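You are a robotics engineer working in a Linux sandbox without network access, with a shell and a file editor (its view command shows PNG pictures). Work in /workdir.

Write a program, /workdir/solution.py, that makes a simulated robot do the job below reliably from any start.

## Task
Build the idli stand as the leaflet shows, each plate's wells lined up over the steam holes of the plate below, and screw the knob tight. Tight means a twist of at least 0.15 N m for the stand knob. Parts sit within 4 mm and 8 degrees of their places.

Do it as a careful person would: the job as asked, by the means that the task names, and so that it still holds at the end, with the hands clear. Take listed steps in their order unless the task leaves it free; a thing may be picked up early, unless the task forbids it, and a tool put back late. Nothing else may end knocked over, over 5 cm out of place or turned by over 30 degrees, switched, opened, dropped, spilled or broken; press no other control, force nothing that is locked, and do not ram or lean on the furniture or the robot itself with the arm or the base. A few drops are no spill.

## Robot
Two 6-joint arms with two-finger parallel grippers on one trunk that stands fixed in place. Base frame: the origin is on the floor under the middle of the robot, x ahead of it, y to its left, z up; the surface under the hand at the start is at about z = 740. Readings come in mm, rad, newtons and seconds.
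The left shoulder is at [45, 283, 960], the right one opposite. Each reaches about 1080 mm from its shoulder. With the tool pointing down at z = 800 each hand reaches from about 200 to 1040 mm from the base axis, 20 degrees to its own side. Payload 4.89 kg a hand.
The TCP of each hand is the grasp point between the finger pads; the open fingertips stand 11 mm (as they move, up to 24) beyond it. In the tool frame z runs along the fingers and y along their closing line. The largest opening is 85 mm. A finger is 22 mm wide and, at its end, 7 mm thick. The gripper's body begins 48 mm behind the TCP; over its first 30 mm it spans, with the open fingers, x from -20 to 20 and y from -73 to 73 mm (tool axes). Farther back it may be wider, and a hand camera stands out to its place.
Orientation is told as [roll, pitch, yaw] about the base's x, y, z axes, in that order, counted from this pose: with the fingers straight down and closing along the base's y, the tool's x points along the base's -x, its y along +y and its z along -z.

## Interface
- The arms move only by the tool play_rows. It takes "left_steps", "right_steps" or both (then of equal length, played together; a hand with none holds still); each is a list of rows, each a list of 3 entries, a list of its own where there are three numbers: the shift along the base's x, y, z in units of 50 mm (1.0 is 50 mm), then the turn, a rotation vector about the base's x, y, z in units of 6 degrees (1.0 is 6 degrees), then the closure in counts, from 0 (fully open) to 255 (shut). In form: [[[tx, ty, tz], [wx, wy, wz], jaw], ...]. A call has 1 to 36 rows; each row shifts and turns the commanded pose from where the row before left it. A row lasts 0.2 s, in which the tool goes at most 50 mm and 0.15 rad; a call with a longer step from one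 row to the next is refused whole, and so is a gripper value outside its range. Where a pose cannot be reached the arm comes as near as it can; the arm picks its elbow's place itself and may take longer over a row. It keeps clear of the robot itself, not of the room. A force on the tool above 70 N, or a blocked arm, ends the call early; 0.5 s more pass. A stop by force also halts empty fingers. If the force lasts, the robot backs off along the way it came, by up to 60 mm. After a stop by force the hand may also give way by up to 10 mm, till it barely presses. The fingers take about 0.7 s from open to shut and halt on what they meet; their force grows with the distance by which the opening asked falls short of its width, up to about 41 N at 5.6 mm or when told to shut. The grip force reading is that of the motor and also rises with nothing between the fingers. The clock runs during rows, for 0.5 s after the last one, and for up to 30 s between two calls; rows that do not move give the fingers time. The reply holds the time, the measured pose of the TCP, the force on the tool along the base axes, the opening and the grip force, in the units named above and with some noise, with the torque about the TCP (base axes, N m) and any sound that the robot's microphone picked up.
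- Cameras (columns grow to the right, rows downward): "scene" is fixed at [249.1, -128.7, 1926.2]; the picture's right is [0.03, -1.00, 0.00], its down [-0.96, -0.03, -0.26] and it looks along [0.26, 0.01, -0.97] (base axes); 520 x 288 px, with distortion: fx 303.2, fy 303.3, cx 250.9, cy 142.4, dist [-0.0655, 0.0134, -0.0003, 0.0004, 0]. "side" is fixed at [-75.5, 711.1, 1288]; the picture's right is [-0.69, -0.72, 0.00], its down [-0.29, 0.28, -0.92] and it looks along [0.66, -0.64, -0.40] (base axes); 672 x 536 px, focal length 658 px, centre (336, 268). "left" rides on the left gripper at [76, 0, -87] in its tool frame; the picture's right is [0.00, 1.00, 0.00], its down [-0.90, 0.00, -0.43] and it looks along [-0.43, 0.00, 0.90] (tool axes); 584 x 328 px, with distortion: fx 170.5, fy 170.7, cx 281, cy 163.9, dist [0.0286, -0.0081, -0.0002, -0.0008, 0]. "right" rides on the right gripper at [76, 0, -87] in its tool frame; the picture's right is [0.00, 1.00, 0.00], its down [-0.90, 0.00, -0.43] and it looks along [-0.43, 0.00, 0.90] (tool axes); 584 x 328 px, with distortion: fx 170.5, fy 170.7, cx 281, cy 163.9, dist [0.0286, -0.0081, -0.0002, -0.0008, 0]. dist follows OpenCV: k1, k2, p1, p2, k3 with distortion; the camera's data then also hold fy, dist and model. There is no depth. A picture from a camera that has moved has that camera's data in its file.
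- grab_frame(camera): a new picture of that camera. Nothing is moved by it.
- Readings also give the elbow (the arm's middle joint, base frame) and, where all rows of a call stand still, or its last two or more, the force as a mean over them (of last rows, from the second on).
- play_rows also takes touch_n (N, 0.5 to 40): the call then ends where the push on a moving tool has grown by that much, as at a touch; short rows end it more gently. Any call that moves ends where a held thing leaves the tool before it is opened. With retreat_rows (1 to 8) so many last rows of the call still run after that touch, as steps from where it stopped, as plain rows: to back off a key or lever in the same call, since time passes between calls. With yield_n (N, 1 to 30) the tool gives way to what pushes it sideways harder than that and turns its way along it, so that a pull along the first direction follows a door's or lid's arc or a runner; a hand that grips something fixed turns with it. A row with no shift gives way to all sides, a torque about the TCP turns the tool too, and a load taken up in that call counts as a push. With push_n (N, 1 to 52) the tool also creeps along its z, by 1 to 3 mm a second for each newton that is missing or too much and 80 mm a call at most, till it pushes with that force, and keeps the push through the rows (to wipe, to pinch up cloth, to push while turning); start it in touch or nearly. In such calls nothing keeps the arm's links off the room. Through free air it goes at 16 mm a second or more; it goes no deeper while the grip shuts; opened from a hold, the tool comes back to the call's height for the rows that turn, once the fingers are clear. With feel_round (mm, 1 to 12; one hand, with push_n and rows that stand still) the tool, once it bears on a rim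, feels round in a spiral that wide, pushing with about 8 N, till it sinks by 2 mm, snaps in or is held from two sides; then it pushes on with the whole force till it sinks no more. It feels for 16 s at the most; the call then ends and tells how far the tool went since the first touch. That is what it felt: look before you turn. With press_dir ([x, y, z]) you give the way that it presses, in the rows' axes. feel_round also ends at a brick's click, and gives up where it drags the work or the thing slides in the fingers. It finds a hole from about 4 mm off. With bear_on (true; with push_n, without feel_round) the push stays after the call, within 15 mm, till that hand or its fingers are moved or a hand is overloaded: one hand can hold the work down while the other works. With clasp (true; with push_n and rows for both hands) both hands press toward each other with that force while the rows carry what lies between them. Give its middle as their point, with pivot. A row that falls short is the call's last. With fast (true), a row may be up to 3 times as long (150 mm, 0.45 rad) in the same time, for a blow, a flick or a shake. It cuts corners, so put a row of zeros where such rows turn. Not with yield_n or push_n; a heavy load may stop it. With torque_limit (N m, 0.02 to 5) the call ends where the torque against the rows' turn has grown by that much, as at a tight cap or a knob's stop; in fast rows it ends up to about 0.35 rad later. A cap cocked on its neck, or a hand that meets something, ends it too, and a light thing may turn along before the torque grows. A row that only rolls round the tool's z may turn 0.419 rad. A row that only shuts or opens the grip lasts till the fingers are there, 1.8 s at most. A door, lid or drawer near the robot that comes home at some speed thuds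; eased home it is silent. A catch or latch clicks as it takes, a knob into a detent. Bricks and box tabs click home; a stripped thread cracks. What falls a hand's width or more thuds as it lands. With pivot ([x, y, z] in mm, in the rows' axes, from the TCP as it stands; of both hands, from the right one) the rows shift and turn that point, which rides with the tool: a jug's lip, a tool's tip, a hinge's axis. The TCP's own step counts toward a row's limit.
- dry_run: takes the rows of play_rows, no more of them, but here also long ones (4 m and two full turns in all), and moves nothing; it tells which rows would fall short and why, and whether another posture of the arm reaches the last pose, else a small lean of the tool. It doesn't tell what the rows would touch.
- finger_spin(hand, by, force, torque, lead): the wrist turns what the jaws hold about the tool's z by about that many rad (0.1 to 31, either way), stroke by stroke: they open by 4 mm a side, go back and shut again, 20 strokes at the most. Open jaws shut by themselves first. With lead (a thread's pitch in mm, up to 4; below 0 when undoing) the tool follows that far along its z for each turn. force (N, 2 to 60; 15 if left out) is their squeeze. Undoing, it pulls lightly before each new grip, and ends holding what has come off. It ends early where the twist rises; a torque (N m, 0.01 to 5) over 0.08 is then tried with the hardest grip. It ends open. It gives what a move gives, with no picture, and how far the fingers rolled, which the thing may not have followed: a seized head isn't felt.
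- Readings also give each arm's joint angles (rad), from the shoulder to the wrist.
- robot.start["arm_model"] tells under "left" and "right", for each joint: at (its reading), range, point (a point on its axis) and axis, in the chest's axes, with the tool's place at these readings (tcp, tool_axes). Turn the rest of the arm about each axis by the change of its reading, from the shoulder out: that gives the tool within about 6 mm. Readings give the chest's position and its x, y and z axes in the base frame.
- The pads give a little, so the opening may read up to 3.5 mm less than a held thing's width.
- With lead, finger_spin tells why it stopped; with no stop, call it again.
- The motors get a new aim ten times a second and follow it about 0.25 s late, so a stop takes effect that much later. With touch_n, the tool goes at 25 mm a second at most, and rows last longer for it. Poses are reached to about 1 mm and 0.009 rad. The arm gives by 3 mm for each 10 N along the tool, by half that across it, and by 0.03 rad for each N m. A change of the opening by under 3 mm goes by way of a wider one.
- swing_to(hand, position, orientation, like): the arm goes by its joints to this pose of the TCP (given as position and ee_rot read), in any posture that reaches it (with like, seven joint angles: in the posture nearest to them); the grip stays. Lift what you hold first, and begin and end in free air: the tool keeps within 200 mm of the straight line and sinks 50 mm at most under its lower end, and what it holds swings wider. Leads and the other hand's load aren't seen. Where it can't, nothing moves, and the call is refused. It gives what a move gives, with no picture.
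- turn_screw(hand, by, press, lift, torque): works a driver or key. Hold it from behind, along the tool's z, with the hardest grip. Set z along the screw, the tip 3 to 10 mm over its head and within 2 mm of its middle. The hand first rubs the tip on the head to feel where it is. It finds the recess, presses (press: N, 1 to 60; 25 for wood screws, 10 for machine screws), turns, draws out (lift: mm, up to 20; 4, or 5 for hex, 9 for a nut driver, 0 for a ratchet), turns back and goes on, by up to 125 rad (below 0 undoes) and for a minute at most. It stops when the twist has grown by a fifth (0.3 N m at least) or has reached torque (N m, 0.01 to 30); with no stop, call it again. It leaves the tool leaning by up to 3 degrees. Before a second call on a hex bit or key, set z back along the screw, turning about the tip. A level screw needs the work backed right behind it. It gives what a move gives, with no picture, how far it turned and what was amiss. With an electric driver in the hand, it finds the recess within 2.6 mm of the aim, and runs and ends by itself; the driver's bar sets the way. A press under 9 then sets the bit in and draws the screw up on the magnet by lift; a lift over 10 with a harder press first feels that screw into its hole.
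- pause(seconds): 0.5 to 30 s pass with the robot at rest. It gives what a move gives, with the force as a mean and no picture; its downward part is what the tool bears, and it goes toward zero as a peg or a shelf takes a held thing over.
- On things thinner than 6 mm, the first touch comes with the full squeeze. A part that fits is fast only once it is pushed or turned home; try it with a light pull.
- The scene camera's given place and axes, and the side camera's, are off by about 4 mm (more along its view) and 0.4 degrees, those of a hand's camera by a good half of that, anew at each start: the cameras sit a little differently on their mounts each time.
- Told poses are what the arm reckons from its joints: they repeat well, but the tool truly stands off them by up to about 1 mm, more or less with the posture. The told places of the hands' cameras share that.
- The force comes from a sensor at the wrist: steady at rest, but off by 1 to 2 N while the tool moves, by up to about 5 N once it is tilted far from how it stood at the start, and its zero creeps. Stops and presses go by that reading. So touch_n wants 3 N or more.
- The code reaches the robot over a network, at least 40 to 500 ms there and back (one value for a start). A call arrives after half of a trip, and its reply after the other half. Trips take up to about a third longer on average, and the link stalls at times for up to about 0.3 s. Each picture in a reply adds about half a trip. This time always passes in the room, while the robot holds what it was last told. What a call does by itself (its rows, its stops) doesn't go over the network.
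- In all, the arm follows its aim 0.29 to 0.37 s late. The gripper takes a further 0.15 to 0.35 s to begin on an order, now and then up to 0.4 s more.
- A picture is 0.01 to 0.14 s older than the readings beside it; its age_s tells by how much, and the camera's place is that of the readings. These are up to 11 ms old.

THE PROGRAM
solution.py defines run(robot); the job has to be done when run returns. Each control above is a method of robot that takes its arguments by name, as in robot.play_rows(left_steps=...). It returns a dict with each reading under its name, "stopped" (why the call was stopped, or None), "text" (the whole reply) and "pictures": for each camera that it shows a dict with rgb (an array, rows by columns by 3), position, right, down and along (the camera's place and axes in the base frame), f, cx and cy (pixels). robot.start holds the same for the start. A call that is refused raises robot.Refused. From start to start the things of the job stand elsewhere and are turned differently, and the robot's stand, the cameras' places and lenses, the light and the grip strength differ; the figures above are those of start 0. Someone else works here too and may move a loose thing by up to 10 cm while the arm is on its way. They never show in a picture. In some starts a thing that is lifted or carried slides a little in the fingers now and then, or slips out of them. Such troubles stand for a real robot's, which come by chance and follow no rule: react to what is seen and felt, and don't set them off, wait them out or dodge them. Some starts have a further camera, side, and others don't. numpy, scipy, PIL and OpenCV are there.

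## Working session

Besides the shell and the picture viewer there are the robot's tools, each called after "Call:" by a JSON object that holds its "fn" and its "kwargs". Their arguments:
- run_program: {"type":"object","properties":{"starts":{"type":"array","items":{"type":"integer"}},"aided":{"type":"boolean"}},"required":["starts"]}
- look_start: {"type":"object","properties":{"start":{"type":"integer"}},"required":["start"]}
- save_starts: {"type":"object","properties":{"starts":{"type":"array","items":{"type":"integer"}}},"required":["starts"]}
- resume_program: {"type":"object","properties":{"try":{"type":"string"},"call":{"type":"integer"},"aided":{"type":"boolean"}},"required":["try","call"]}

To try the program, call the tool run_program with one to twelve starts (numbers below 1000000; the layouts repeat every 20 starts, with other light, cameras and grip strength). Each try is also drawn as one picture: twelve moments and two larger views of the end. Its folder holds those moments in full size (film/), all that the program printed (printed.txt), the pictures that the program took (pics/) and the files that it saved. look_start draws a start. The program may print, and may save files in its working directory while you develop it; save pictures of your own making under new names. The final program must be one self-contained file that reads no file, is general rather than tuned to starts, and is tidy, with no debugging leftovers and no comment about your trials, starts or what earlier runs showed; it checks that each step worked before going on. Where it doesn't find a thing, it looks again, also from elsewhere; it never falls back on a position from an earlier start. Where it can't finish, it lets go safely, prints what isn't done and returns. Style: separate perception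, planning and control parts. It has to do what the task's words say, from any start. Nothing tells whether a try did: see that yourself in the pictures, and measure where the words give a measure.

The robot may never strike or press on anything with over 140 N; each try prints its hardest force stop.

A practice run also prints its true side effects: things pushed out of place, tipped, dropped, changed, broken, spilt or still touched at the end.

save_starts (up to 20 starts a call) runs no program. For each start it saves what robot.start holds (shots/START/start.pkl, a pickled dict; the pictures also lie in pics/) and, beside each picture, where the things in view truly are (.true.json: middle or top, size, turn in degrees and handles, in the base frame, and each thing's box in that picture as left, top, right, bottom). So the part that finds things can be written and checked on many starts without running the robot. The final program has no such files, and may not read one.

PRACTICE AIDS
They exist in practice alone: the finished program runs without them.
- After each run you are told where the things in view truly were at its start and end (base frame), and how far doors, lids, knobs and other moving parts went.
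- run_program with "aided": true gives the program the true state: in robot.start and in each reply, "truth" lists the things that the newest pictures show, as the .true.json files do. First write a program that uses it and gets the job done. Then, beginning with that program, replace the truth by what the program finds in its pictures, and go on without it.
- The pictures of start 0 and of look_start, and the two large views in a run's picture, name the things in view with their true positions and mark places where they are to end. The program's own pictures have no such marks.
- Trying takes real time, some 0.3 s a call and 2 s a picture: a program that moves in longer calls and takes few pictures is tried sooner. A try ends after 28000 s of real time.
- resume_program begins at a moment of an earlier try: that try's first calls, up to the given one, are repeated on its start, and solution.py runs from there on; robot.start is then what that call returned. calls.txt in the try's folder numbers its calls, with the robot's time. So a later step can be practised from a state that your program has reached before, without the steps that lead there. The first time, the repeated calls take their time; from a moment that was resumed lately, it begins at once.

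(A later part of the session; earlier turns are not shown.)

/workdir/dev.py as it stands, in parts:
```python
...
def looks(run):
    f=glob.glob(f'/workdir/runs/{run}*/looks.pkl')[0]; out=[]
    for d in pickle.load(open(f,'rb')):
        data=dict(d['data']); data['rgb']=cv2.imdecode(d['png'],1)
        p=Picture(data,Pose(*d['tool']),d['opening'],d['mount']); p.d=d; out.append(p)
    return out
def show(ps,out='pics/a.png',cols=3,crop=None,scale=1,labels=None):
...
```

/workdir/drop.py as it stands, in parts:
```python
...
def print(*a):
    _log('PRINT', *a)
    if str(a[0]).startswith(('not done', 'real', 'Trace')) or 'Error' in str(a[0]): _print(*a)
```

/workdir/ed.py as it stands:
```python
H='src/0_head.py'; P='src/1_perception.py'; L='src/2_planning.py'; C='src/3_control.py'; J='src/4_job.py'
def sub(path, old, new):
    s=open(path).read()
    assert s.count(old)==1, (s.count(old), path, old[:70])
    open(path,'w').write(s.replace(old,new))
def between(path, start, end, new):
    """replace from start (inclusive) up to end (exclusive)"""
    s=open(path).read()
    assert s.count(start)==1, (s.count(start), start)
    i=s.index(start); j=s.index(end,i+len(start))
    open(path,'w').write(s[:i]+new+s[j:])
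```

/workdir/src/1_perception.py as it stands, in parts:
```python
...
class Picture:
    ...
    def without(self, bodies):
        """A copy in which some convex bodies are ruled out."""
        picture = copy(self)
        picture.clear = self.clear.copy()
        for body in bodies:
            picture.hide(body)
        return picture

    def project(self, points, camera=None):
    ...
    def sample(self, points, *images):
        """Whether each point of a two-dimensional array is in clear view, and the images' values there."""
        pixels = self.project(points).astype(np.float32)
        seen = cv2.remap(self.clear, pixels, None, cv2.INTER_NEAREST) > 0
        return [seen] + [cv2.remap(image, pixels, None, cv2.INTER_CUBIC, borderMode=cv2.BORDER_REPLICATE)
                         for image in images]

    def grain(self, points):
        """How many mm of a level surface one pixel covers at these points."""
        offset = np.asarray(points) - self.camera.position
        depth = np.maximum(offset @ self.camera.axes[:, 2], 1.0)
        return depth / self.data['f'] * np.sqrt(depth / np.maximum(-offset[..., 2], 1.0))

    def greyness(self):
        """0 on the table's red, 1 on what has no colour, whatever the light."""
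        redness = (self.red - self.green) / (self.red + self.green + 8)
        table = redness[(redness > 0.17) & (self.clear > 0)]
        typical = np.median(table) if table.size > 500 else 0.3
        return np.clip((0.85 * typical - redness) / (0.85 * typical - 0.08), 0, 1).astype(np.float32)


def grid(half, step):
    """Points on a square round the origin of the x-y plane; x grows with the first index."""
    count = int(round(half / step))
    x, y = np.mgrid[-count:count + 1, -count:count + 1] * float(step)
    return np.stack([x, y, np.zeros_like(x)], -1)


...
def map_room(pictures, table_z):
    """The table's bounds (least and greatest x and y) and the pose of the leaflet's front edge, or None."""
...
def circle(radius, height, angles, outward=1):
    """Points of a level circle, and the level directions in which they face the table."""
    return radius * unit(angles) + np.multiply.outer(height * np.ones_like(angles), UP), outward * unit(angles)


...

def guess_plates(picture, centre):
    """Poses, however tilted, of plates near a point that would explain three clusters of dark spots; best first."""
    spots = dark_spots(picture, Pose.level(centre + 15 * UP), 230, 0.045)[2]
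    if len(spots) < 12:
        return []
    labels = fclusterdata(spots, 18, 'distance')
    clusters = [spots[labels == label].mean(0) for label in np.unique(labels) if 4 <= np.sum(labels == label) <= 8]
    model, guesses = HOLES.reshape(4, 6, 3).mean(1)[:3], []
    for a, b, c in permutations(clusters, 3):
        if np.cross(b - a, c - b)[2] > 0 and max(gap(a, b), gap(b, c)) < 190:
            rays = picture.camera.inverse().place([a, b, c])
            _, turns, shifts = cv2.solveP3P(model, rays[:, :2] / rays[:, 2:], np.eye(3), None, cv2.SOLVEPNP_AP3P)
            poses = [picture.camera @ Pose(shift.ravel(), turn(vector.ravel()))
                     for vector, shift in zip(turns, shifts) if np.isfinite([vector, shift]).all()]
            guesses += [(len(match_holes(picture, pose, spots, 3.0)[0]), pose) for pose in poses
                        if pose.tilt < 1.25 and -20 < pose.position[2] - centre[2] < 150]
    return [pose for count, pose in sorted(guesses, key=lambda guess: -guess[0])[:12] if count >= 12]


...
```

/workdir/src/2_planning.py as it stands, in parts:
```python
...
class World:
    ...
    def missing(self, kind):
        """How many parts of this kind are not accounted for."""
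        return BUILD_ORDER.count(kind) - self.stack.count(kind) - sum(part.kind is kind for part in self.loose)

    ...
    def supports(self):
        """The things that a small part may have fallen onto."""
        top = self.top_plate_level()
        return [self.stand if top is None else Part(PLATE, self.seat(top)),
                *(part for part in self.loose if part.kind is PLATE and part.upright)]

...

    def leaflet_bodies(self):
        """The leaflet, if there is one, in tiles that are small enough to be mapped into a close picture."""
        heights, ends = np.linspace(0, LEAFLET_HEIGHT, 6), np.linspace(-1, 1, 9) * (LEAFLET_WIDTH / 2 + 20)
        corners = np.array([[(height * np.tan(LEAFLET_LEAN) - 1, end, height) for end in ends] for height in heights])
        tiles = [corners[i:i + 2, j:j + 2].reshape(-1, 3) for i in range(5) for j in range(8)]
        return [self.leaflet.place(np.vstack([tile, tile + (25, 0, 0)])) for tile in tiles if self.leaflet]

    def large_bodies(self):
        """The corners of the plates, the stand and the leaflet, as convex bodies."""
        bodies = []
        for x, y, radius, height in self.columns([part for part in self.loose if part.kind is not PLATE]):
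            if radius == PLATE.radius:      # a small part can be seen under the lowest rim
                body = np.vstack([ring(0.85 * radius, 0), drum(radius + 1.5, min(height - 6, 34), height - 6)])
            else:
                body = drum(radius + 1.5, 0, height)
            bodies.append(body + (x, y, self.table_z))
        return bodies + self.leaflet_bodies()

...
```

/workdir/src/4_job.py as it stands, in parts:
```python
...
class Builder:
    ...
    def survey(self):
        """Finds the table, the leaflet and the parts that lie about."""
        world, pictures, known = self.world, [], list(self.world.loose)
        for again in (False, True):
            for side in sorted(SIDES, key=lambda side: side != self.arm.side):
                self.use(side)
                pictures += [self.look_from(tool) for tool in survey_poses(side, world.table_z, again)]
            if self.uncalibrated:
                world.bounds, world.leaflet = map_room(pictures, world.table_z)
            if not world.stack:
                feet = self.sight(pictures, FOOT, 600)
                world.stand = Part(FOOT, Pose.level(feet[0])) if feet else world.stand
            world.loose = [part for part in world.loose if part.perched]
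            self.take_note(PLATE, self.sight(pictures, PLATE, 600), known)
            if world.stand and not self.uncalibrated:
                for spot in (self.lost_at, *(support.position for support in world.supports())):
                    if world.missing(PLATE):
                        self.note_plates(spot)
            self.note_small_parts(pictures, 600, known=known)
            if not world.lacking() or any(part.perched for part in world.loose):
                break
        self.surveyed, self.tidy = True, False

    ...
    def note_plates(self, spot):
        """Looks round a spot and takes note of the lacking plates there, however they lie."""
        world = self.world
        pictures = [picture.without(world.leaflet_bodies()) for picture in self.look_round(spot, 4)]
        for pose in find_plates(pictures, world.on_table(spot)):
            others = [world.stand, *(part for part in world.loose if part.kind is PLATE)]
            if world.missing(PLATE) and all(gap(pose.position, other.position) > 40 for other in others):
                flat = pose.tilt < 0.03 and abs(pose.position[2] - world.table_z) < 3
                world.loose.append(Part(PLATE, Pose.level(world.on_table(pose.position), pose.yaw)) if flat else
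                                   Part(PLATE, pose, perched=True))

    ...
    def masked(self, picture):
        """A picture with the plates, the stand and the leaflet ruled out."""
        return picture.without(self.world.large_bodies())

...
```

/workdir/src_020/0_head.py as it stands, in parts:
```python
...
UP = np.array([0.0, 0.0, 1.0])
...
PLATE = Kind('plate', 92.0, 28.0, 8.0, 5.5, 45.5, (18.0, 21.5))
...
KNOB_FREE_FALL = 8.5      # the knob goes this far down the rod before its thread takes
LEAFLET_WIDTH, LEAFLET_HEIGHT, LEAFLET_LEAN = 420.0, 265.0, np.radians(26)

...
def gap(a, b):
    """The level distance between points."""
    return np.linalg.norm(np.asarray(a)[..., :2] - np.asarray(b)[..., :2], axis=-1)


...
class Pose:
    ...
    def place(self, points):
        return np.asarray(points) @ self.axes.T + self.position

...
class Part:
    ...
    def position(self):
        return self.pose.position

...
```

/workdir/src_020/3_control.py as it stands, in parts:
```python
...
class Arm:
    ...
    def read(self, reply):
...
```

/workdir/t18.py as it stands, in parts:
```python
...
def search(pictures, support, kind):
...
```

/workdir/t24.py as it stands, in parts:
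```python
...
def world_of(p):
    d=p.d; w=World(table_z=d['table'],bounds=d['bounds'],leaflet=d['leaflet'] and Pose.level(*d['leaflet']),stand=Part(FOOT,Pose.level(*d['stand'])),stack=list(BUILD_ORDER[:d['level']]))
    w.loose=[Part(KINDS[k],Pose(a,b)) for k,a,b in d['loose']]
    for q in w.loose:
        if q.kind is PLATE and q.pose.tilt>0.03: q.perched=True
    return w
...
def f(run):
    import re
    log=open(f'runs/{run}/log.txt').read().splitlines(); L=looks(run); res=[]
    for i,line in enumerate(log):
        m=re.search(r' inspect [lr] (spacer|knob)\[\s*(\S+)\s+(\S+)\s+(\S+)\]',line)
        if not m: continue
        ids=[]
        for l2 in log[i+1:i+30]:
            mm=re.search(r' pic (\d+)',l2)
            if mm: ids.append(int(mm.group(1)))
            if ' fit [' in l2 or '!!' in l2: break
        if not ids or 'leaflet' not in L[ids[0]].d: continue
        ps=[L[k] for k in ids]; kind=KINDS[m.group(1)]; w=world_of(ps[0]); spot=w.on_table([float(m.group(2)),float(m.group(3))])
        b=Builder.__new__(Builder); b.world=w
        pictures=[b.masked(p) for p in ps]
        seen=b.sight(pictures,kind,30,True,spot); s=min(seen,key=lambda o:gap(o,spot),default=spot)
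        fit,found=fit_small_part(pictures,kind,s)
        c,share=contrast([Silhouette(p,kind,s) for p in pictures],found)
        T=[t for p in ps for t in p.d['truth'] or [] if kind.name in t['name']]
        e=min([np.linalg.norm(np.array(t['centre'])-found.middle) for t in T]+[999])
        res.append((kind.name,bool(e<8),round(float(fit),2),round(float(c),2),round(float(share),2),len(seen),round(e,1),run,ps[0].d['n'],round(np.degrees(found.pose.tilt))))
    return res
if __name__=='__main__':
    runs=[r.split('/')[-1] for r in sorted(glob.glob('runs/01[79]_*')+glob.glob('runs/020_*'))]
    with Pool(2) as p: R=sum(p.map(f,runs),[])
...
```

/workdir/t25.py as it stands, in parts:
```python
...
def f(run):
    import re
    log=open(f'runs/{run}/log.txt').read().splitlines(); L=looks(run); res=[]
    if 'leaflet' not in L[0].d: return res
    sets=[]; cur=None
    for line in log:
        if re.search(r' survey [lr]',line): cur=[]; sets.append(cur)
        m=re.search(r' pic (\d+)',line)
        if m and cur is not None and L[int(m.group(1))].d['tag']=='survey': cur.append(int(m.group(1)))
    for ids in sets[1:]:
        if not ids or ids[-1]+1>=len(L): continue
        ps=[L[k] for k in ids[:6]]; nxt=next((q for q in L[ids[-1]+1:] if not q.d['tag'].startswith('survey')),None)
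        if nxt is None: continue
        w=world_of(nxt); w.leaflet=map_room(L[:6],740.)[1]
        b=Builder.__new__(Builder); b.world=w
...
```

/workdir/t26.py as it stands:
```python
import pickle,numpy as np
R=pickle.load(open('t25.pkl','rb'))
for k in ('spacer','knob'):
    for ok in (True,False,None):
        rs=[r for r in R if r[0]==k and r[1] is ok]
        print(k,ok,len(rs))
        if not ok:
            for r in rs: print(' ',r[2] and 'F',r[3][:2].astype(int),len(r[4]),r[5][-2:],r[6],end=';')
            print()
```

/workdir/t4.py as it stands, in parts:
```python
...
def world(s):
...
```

View /workdir/pics/a.png

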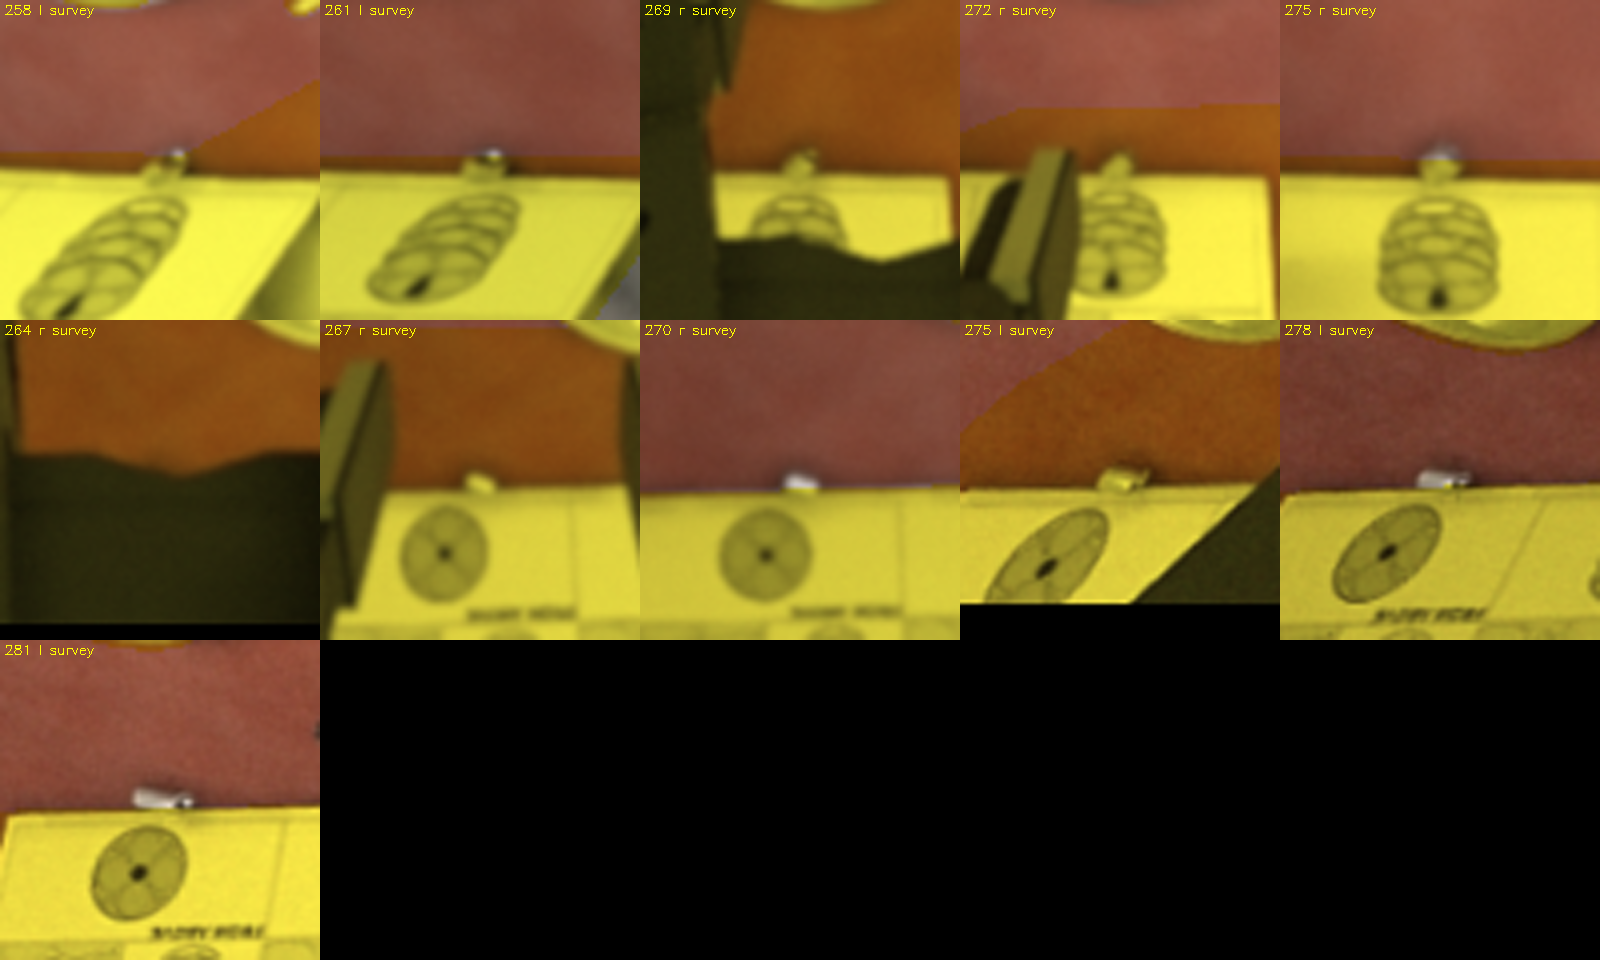

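```bash
cd /workdir && cat > e5.py <<'EOF'
from ed import *
sub(P,'''def guess_plates(picture, centre):''','''def largest_stray(pictures, bounds, table_z):
    """The middle of the largest patch of the table that no picture shows bare, as a list of one spot or none."""
    points = grid(800, 5) + (*np.mean(bounds, axis=0), table_z + 20)
    least = np.full(points.shape[:2], np.inf)
    for picture in pictures:
        seen, grey = picture.sample(points, picture.greyness())
        least = np.where(seen & (picture.grain(points) < 7), np.minimum(least, grey), least)
    inside = np.all((points[..., :2] > bounds[0] + 25) & (points[..., :2] < bounds[1] - 25), axis=-1)
    size = ndimage.gaussian_filter(np.where(inside & np.isfinite(least), least, 0.0), 7)
    return [points[np.unravel_index(size.argmax(), size.shape)] - 20 * UP] if size.max() > 0.2 else []


def guess_plates(picture, centre):''')
EOF
python3 e5.py; cat > t27.py <<'EOF'
from t24 import *
def f(run):
    import re
    log=open(f'runs/{run}/log.txt').read().splitlines(); L=looks(run); res=[]
    if 'leaflet' not in L[0].d: return res
    sets=[]; cur=None
    for line in log:
        if re.search(r' survey [lr]',line): cur=[]; sets.append(cur)
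        m=re.search(r' pic (\d+)',line)
        if m and cur is not None and L[int(m.group(1))].d['tag']=='survey': cur.append(int(m.group(1)))
    for ids in sets[1:]:
        if len(ids)<6 or ids[5]+1>=len(L): continue
        ps=[L[k] for k in ids[:6]]; nxt=L[ids[5]+1]
        w=world_of(nxt)
        if not w.missing(PLATE): continue
        b0,l0=w.bounds,w.leaflet
        w.bounds,w.leaflet=map_room(ps,w.table_z)
        b=Builder.__new__(Builder); b.world=w
        T=list({tuple(t['centre']):t for p in ps for t in p.d['truth'] or []}.values())
        known=[w.stand.position]+[q.position for q in w.loose if q.kind is PLATE]
        TT=[(t['centre'],t['tilt']) for t in T if 'plate' in t['name'] and all(gap(np.array(t['centre']),k)>20 for k in known)]
        res.append((run,ps[0].d['n'],largest_stray([b.masked(p) for p in ps],w.bounds,w.table_z),TT,w.stand.position[:2].round(),np.subtract(w.bounds,b0).ravel(),(w.leaflet.position-l0.position)[:2]))
    return res
if __name__=='__main__':
    runs=[r.split('/')[-1] for r in sorted(glob.glob('runs/020_*')+glob.glob('runs/017_*'))]
    with Pool(2) as p: R=sum(p.map(f,runs),[])
    for r in R: print(*r)
EOF
python3 t27.py
```

```text
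017_start40 205 [array([ 554. , -173. ,  739.5])] [([539.0, -170.0, 756.0], 2)] [ 417. -179.] [0. 4. 0. 4.] [0. 4.]
017_start41 322 [array([605., 441., 740.])] [([600.0, 411.0, 772.0], 19)] [608. 303.] [0. 8. 0. 8.] [0. 8.]
017_start50 125 [array([887. , -27. , 740.1])] [([578.0, 96.0, 811.0], 52)] [577.  41.] [ 0.  8.  4. 12.] [0. 4.]
017_start52 345 [array([589. , 144. , 739.9])] [([581.0, 119.0, 773.0], 19)] [550.  17.] [4. 4. 4. 8.] [0. 8.]
017_start53 564 [array([699. ,  52. , 739.5])] [([694.0, 47.0, 781.0], 26)] [576. -58.] [4. 4. 4. 4.] [0. 4.]
020_start40 124 [array([ 514. , -103. ,  739.7])] [([487.0, -122.0, 759.0], 7)] [ 419. -178.] [0. 4. 0. 4.] [0. 4.]
020_start41 125 [array([600. , 187. , 740.1])] [([603.0, 222.0, 759.0], 6)] [608. 304.] [0. 8. 4. 0.] [0. 8.]
020_start41 175 [array([500. ,  72. , 740.1])] [([501.0, 71.0, 754.0], 0)] [608. 304.] [0. 8. 4. 0.] [0. 8.]
020_start41 349 [array([965. , 427. , 740.1])] [([965.0, 429.0, 754.0], 0)] [609. 315.] [0. 8. 4. 0.] [-4.  8.]
020_start41 421 [array([965. , 427. , 740.1])] [([966.0, 427.0, 754.0], 0)] [609. 315.] [0. 8. 4. 0.] [-4.  8.]
020_start42 401 [array([ 624. , -238. ,  739.8])] [([623.0, -239.0, 754.0], 0)] [752. -10.] [0. 0. 4. 0.] [4. 0.]
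020_start43 244 [array([549.,  91., 740.])] [([533.0, 66.0, 773.0], 21)] [470. -14.] [ 4.  0.  0. -8.] [0. 0.]
020_start46 255 [array([ 744. , -316. ,  739.8])] [([726.0, -288.0, 777.0], 24)] [ 711. -194.] [ 0. -4.  4.  8.] [4. 4.]
020_start47 126 [array([684. , -84. , 739.7])] [([662.0, -95.0, 756.0], 3)] [ 576. -146.] [4. 4. 8. 4.] [8. 4.]
020_start47 282 [array([509. , -34. , 739.7])] [([530.0, -60.0, 776.0], 23)] [ 579. -145.] [4. 4. 8. 4.] [8. 0.]
020_start48 283 [array([ 991., -153.,  740.])] [([672.0, -32.0, 818.0], 60)] [649. -62.] [0. 0. 0. 0.] [0. 4.]
020_start48 453 [array([ 996., -148.,  740.])] [([672.0, -32.0, 818.0], 60)] [649. -64.] [0. 0. 0. 0.] [0. 8.]
020_start49 406 [array([459. , 116. , 739.7])] [([466.0, 96.0, 803.0], 43)] [446. -10.] [ 0.  4.  8. 12.] [0. 0.]
020_start49 516 [array([459. , 116. , 739.7])] [([466.0, 96.0, 803.0], 43)] [446. -12.] [ 0.  4.  8. 12.] [0. 0.]
020_start50 223 [array([ 625. , -105. ,  739.9])] [([621.0, -97.0, 772.0], 18)] [579.  39.] [0. 4. 0. 0.] [0. 4.]
020_start50 368 [array([ 625. , -108. ,  739.9])] [([621.0, -97.0, 772.0], 18)] [577.  41.] [0. 8. 0. 0.] [0. 4.]
020_start52 243 [array([569., 146., 740.])] [([561.0, 116.0, 776.0], 23)] [550.  16.] [ 8.  4.  4. 12.] [ 0. 12.]
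020_start53 258 [array([626. ,  85. , 739.7])] [([626.0, 85.0, 754.0], 0)] [576. -58.] [0. 0. 8. 4.] [8. 4.]
020_start53 467 [array([ 934. , -270. ,  739.7])] [([579.0, -157.0, 777.0], 24)] [576. -62.] [0. 0. 4. 4.] [8. 4.]
020_start53 623 [array([ 934. , -275. ,  739.7])] [([579.0, -157.0, 777.0], 24)] [576. -62.] [0. 0. 4. 4.] [8. 4.]
020_start53 779 [array([ 934. , -275. ,  739.7])] [([579.0, -157.0, 777.0], 24)] [576. -62.] [0. 0. 4. 4.] [8. 4.]
020_start53 935 [array([ 934. , -272. ,  739.7])] [([579.0, -157.0, 777.0], 24)] [576. -62.] [0. 0. 4. 0.] [8. 4.]
020_start53 1091 [array([ 934. , -275. ,  739.7])] [([579.0, -157.0, 777.0], 24)] [576. -62.] [0. 0. 4. 4.] [8. 4.]
```

```bash
cd /workdir && cat > e6.py <<'EOF'
from ed import *
sub(H,"LEAFLET_WIDTH, LEAFLET_HEIGHT, LEAFLET_LEAN = 420.0, 265.0, np.radians(26)","LEAFLET_WIDTH, LEAFLET_HEIGHT, LEAFLET_DEPTH, LEAFLET_LEAN = 420.0, 265.0, 193.0, np.radians(26)")
between(L,'    def leaflet_bodies(self):','    def large_bodies(self):',
'''    def leaflet_bodies(self):
        """The leaflet and its prop, if there is one, in tiles small enough to be mapped into a close picture."""
        front, ridge, back = (0, 0, 0), (LEAFLET_HEIGHT * np.tan(LEAFLET_LEAN), 0, LEAFLET_HEIGHT), (LEAFLET_DEPTH, 0, 0)
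        profile = np.vstack([np.linspace(front, ridge, 5, False), np.linspace(ridge, back, 6)])
        corners = profile[:, None] + np.outer(np.linspace(-1, 1, 9), (0, LEAFLET_WIDTH / 2 + 20, 0))
        tiles = [corners[i:i + 2, j:j + 2].reshape(-1, 3) for i in range(10) for j in range(8)]
        return [self.leaflet.place(np.vstack([tile, tile + (20, 0, 0)])) for tile in tiles if self.leaflet]

''')
sub(L,"front, ridge, back = (0, 0, 0), (LEAFLET_HEIGHT * np.tan(LEAFLET_LEAN), 0, LEAFLET_HEIGHT), (LEAFLET_DEPTH, 0, 0)\n        profile = np.vstack([np.linspace(front, ridge, 5, False), np.linspace(ridge, back, 6)])",
"ridge = LEAFLET_HEIGHT * np.array([np.tan(LEAFLET_LEAN), 0, 1])\n        profile = np.vstack([np.linspace((-1, 0, 0), ridge, 5, False), np.linspace(ridge, (LEAFLET_DEPTH, 0, 0), 6)])")
# survey
sub(J,'''            if self.uncalibrated:
                world.bounds, world.leaflet = map_room(pictures, world.table_z)
''','''            world.bounds, world.leaflet = map_room(pictures, world.table_z)
''')
sub(J,'''            if world.stand and not self.uncalibrated:
                for spot in (self.lost_at, *(support.position for support in world.supports())):
                    if world.missing(PLATE):
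                        self.note_plates(spot)
''','''            if world.missing(PLATE) and world.stand and not self.uncalibrated:
                strays = largest_stray([self.masked(picture) for picture in pictures], world.bounds, world.table_z)
                for spot in (*strays, self.lost_at, *(support.position for support in world.supports() if again)):
                    if world.missing(PLATE):
                        self.note_plates(spot)
''')
sub(J,'''            others = [world.stand, *(part for part in world.loose if part.kind is PLATE)]
''','''            others = [part for part in world.loose if part.kind is PLATE] + [world.stand] * int(pose.tilt < 0.2)
''')
EOF
python3 e6.py; python3 t27.py | grep -E '_start(50|48|53)'; python3 t25.py >/dev/null; python3 t26.py
```

```text
017_start50 125 [array([882. , -27. , 740.1])] [([578.0, 96.0, 811.0], 52)] [577.  41.] [ 0.  8.  4. 12.] [0. 4.]
017_start53 564 [array([699. ,  52. , 739.5])] [([694.0, 47.0, 781.0], 26)] [576. -58.] [4. 4. 4. 4.] [0. 4.]
020_start48 283 [array([ 976., -148.,  740.])] [([672.0, -32.0, 818.0], 60)] [649. -62.] [0. 0. 0. 0.] [0. 4.]
020_start48 453 [array([ 981., -148.,  740.])] [([672.0, -32.0, 818.0], 60)] [649. -64.] [0. 0. 0. 0.] [0. 8.]
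020_start50 223 [array([ 625. , -105. ,  739.9])] [([621.0, -97.0, 772.0], 18)] [579.  39.] [0. 4. 0. 0.] [0. 4.]
020_start50 368 [array([ 625. , -108. ,  739.9])] [([621.0, -97.0, 772.0], 18)] [577.  41.] [0. 8. 0. 0.] [0. 4.]
020_start53 258 [array([626. ,  85. , 739.7])] [([626.0, 85.0, 754.0], 0)] [576. -58.] [0. 0. 8. 4.] [8. 4.]
020_start53 467 [array([ 924. , -270. ,  739.7])] [([579.0, -157.0, 777.0], 24)] [576. -62.] [0. 0. 4. 4.] [8. 4.]
020_start53 623 [array([ 589. , -185. ,  739.7])] [([579.0, -157.0, 777.0], 24)] [576. -62.] [0. 0. 4. 4.] [8. 4.]
020_start53 779 [array([ 589. , -185. ,  739.7])] [([579.0, -157.0, 777.0], 24)] [576. -62.] [0. 0. 4. 4.] [8. 4.]
020_start53 935 [array([ 924. , -272. ,  739.7])] [([579.0, -157.0, 777.0], 24)] [576. -62.] [0. 0. 4. 0.] [8. 4.]
020_start53 1091 [array([ 589. , -185. ,  739.7])] [([579.0, -157.0, 777.0], 24)] [576. -62.] [0. 0. 4. 4.] [8. 4.]
spacer True 64
spacer False 29
  F [703 184] 0 40 124;  F [612 385] 0 41 125;  F [634 382] 0 41 125;  F [522 242] 3 41 125;  F [516 204] 3 41 125;  F [614 384] 1 41 175;  F [638 380] 0 41 175;  F [578 380] 0 41 175;  False [ 883 -332] 3 41 264;  False [ 884 -332] 3 41 349;  F [945 -40] 0 41 421;  F [956  10] 0 42 84;  F [955  10] 0 42 144;  F [958  10] 0 42 185;  F [956  10] 0 42 215;  F [952   9] 0 42 498;  F [958  11] 0 42 621;  F [957  10] 0 42 742;  F [ 514 -163] 3 42 815;  F [954   9] 0 42 815;  F [ 415 -803] 1 46 529;  F [619 -56] 0 47 282;  F [611 -36] 1 47 282;  F [ 904 -138] 0 47 673;  F [662  28] 2 48 283;  F [660  27] 2 48 453;  F [702   8] 1 48 453;  False [414 167] 3 49 406;  F [ 542 -100] 3 50 223;
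spacer None 16
  None [ 900 -335] 0 41 264;  None [ 900 -335] 0 41 349;  None [469 -74] 0 43 98;  None [468 -74] 0 43 244;  None [468 -74] 0 43 286;  None [468 -74] 0 43 316;  None [468 -74] 0 43 346;  None [468 -74] 0 43 376;  None [ 576 -245] 0 50 144;  None [ 645 -143] 0 50 223;  None [ 645 -143] 0 50 368;  None [ 787 -348] 0 53 467;  None [ 787 -348] 0 53 623;  None [ 787 -348] 0 53 779;  None [ 787 -348] 0 53 935;  None [ 787 -348] 0 53 1091;
knob True 59
knob False 11
  F [ 506 -111] 0 49 97;  F [ 469 -327] 3 49 97;  F [ 487 -411] 2 49 97;  F [ 471 -326] 3 49 161;  False [512 138] 2 49 406;  F [534 141] 2 49 406;  F [426 165] 3 49 406;  F [482 165] 4 49 406;  False [512 137] 2 49 516;  F [533 141] 3 49 516;  F [427 163] 3 49 516;
knob None 1
  None [ 776 -111] 0 42 621;
```

```bash
cd /workdir && cat > t22.py <<'EOF'
from t24 import *
ps=[]
for run,lo,hi in (('020_start48',283,301),('020_start42',185,203)):
    A=looks(run); L=[p for p in A if lo<=p.d['n']<=hi][:6]
    w=world_of(A[A.index(L[-1])+1]); w.bounds,w.leaflet=map_room(L,740.)
    print(w.bounds,w.leaflet.position)
    for p in L:
        im=p.data['rgb'][:,:,::-1].copy()
        q=p.without(w.large_bodies()); im[q.clear==0,0]//=3
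        c=p.project(np.array((976,-148,760.) if '48' in run else (956,10,754.))).astype(int); cv2.circle(im,c.tolist(),9,(0,255,0),1)
        p.im=im; ps.append(p)
show(ps,cols=3)
EOF
python3 t22.py
```

```text
(array([ 230., -716.]), array([1082.,  580.])) [ 854. -348.  740.]
(array([ 330., -668.]), array([1178.,  632.])) [ 894. -204.  740.]
```

View /workdir/pics/a.png

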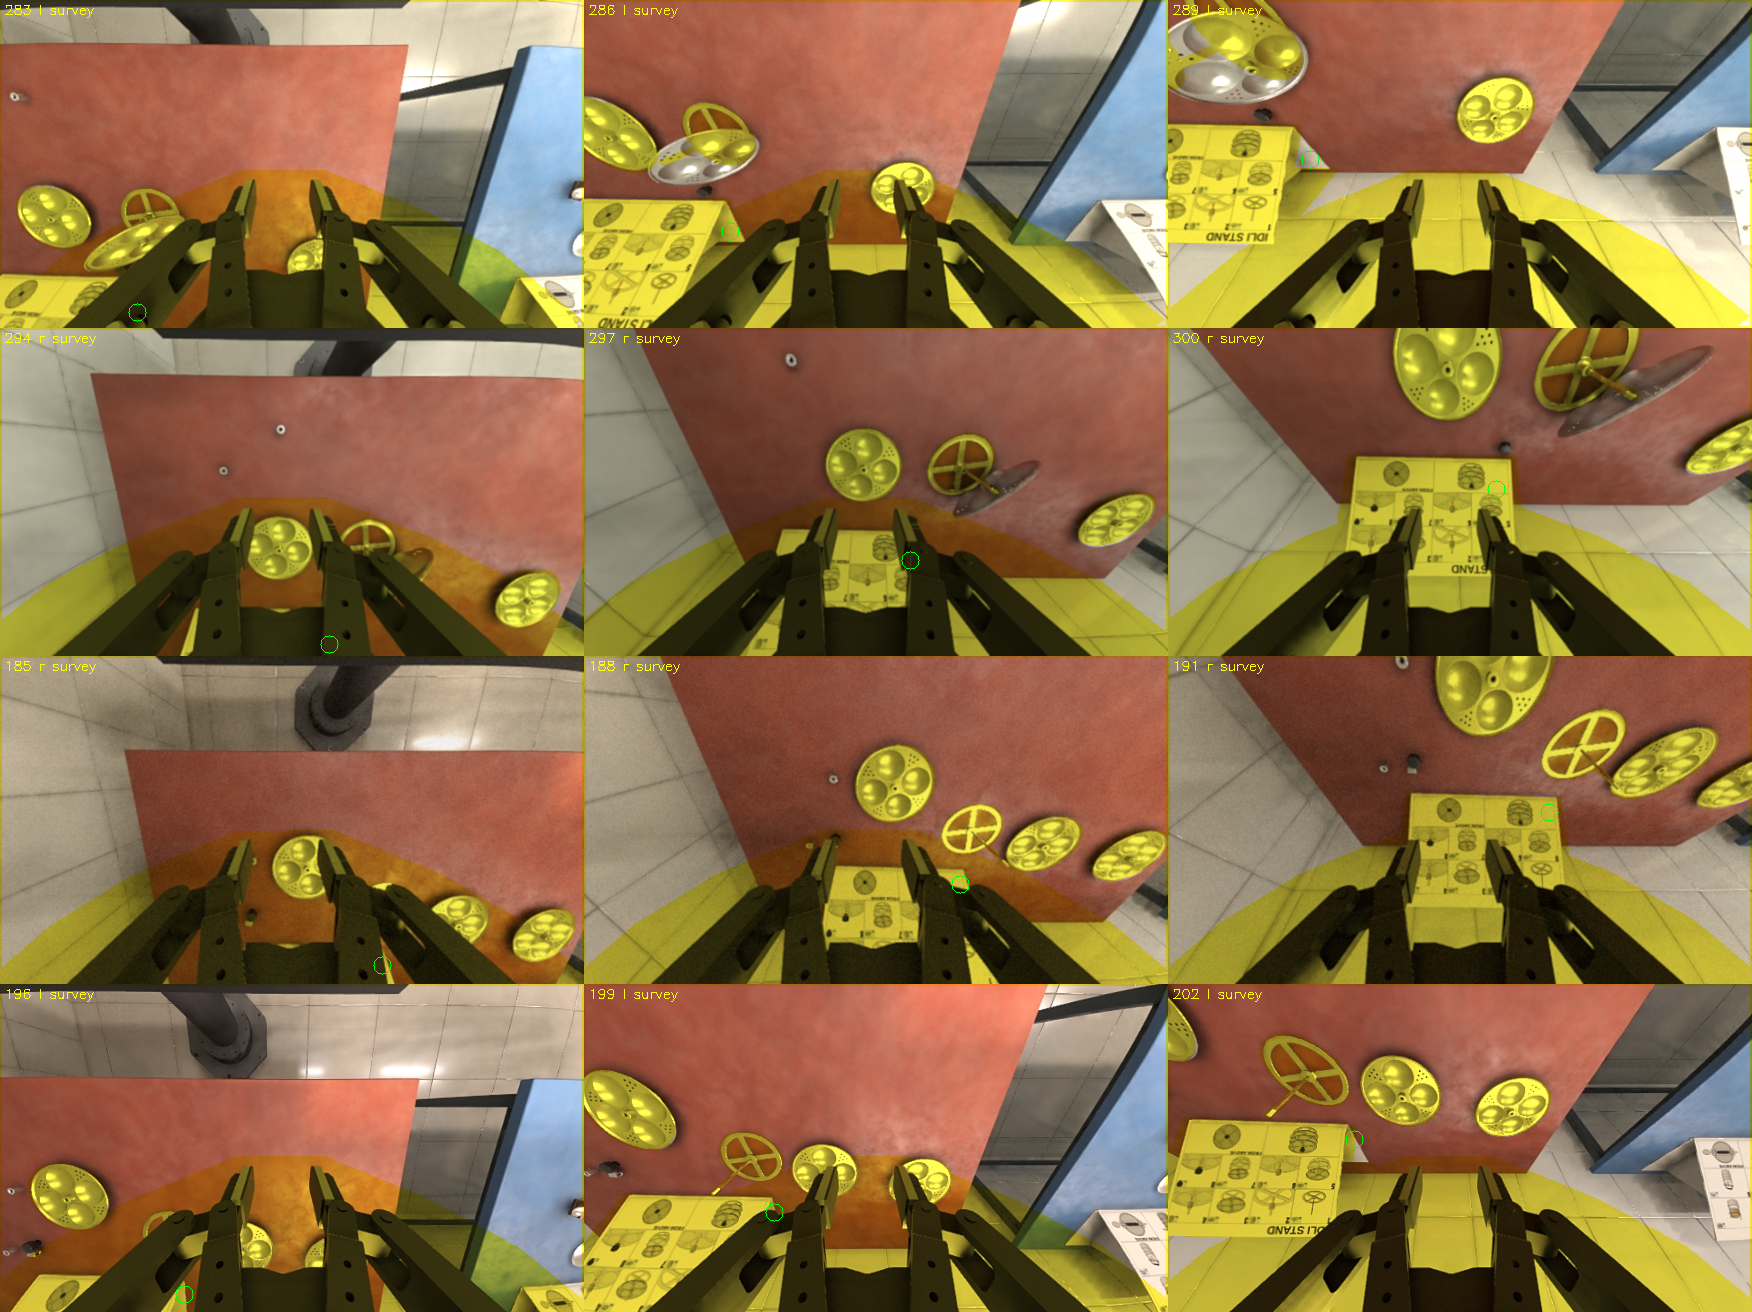

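```bash
cd /workdir && cat > e7.py <<'EOF'
from ed import *
between(L,'    def leaflet_bodies(self):','    def large_bodies(self):',
'''    def leaflet_bodies(self):
        """The leaflet and its base, if there is one, in tiles small enough to be mapped into a close picture."""
        top = LEAFLET_HEIGHT * np.array([np.tan(LEAFLET_LEAN), 0, 1])
        profile = np.vstack([np.linspace((LEAFLET_DEPTH, 0, 10), (0, 0, 0), 3, False), np.linspace((0, 0, 0), top, 6)])
        corners = profile[:, None] + np.outer(np.linspace(-1, 1, 9), (0, LEAFLET_WIDTH / 2 + 20, 0))
        tiles = [corners[i:i + 2, j:j + 2].reshape(-1, 3) for i in range(8) for j in range(8)]
        return [self.leaflet.place(np.vstack([tile, tile + (20, 0, 0)])) for tile in tiles if self.leaflet]

''')
EOF
python3 e7.py; python3 t27.py | grep -E '_start(50|48|53)' | cut -c1-120; python3 t25.py >/dev/null; python3 t26.py
```

```text
017_start50 125 [array([577. , 143. , 740.1])] [([578.0, 96.0, 811.0], 52)] [577.  41.] [ 0.  8.  4. 12.] [0. 4.]
017_start53 564 [array([699. ,  52. , 739.5])] [([694.0, 47.0, 781.0], 26)] [576. -58.] [4. 4. 4. 4.] [0. 4.]
020_start48 283 [] [([672.0, -32.0, 818.0], 60)] [649. -62.] [0. 0. 0. 0.] [0. 4.]
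020_start48 453 [] [([672.0, -32.0, 818.0], 60)] [649. -64.] [0. 0. 0. 0.] [0. 8.]
020_start50 223 [array([ 625. , -105. ,  739.9])] [([621.0, -97.0, 772.0], 18)] [579.  39.] [0. 4. 0. 0.] [0. 4.]
020_start50 368 [array([ 625. , -108. ,  739.9])] [([621.0, -97.0, 772.0], 18)] [577.  41.] [0. 8. 0. 0.] [0. 4.]
020_start53 258 [array([626. ,  85. , 739.7])] [([626.0, 85.0, 754.0], 0)] [576. -58.] [0. 0. 8. 4.] [8. 4.]
020_start53 467 [array([ 589. , -185. ,  739.7])] [([579.0, -157.0, 777.0], 24)] [576. -62.] [0. 0. 4. 4.] [8. 4.]
020_start53 623 [array([ 589. , -185. ,  739.7])] [([579.0, -157.0, 777.0], 24)] [576. -62.] [0. 0. 4. 4.] [8. 4.]
020_start53 779 [array([ 589. , -185. ,  739.7])] [([579.0, -157.0, 777.0], 24)] [576. -62.] [0. 0. 4. 4.] [8. 4.]
020_start53 935 [array([ 589. , -187. ,  739.7])] [([579.0, -157.0, 777.0], 24)] [576. -62.] [0. 0. 4. 0.] [8. 4.]
020_start53 1091 [array([ 589. , -185. ,  739.7])] [([579.0, -157.0, 777.0], 24)] [576. -62.] [0. 0. 4. 4.] [8. 4.]
spacer True 66
spacer False 20
  F [703 184] 0 40 124;  F [612 385] 0 41 125;  F [634 382] 0 41 125;  F [522 242] 3 41 125;  F [516 204] 3 41 125;  F [614 384] 1 41 175;  F [638 380] 0 41 175;  F [578 380] 0 41 175;  False [ 883 -332] 3 41 264;  False [ 884 -332] 3 41 349;  F [ 514 -163] 3 42 815;  F [ 415 -803] 1 46 529;  F [619 -56] 0 47 282;  F [611 -36] 1 47 282;  F [662  28] 2 48 283;  F [660  27] 2 48 453;  F [702   8] 1 48 453;  False [414 167] 3 49 406;  F [ 542 -100] 3 50 223;  False [ 771 -346] 1 53 1091;
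spacer None 14
  None [ 900 -335] 0 41 264;  None [ 900 -335] 0 41 349;  None [469 -74] 0 43 98;  None [468 -74] 0 43 244;  None [468 -74] 0 43 286;  None [468 -74] 0 43 316;  None [468 -74] 0 43 346;  None [468 -74] 0 43 376;  None [ 576 -245] 0 50 144;  None [ 645 -143] 0 50 223;  None [ 645 -143] 0 50 368;  None [ 787 -348] 0 53 467;  None [ 787 -348] 0 53 779;  None [ 787 -348] 0 53 1091;
knob True 59
knob False 11
  F [ 506 -111] 0 49 97;  F [ 469 -327] 3 49 97;  F [ 487 -411] 2 49 97;  F [ 471 -326] 3 49 161;  False [512 138] 2 49 406;  F [534 141] 2 49 406;  F [426 165] 3 49 406;  F [482 165] 4 49 406;  False [512 137] 2 49 516;  F [533 141] 3 49 516;  F [427 163] 3 49 516;
knob None 1
  None [ 776 -111] 0 42 621;
```

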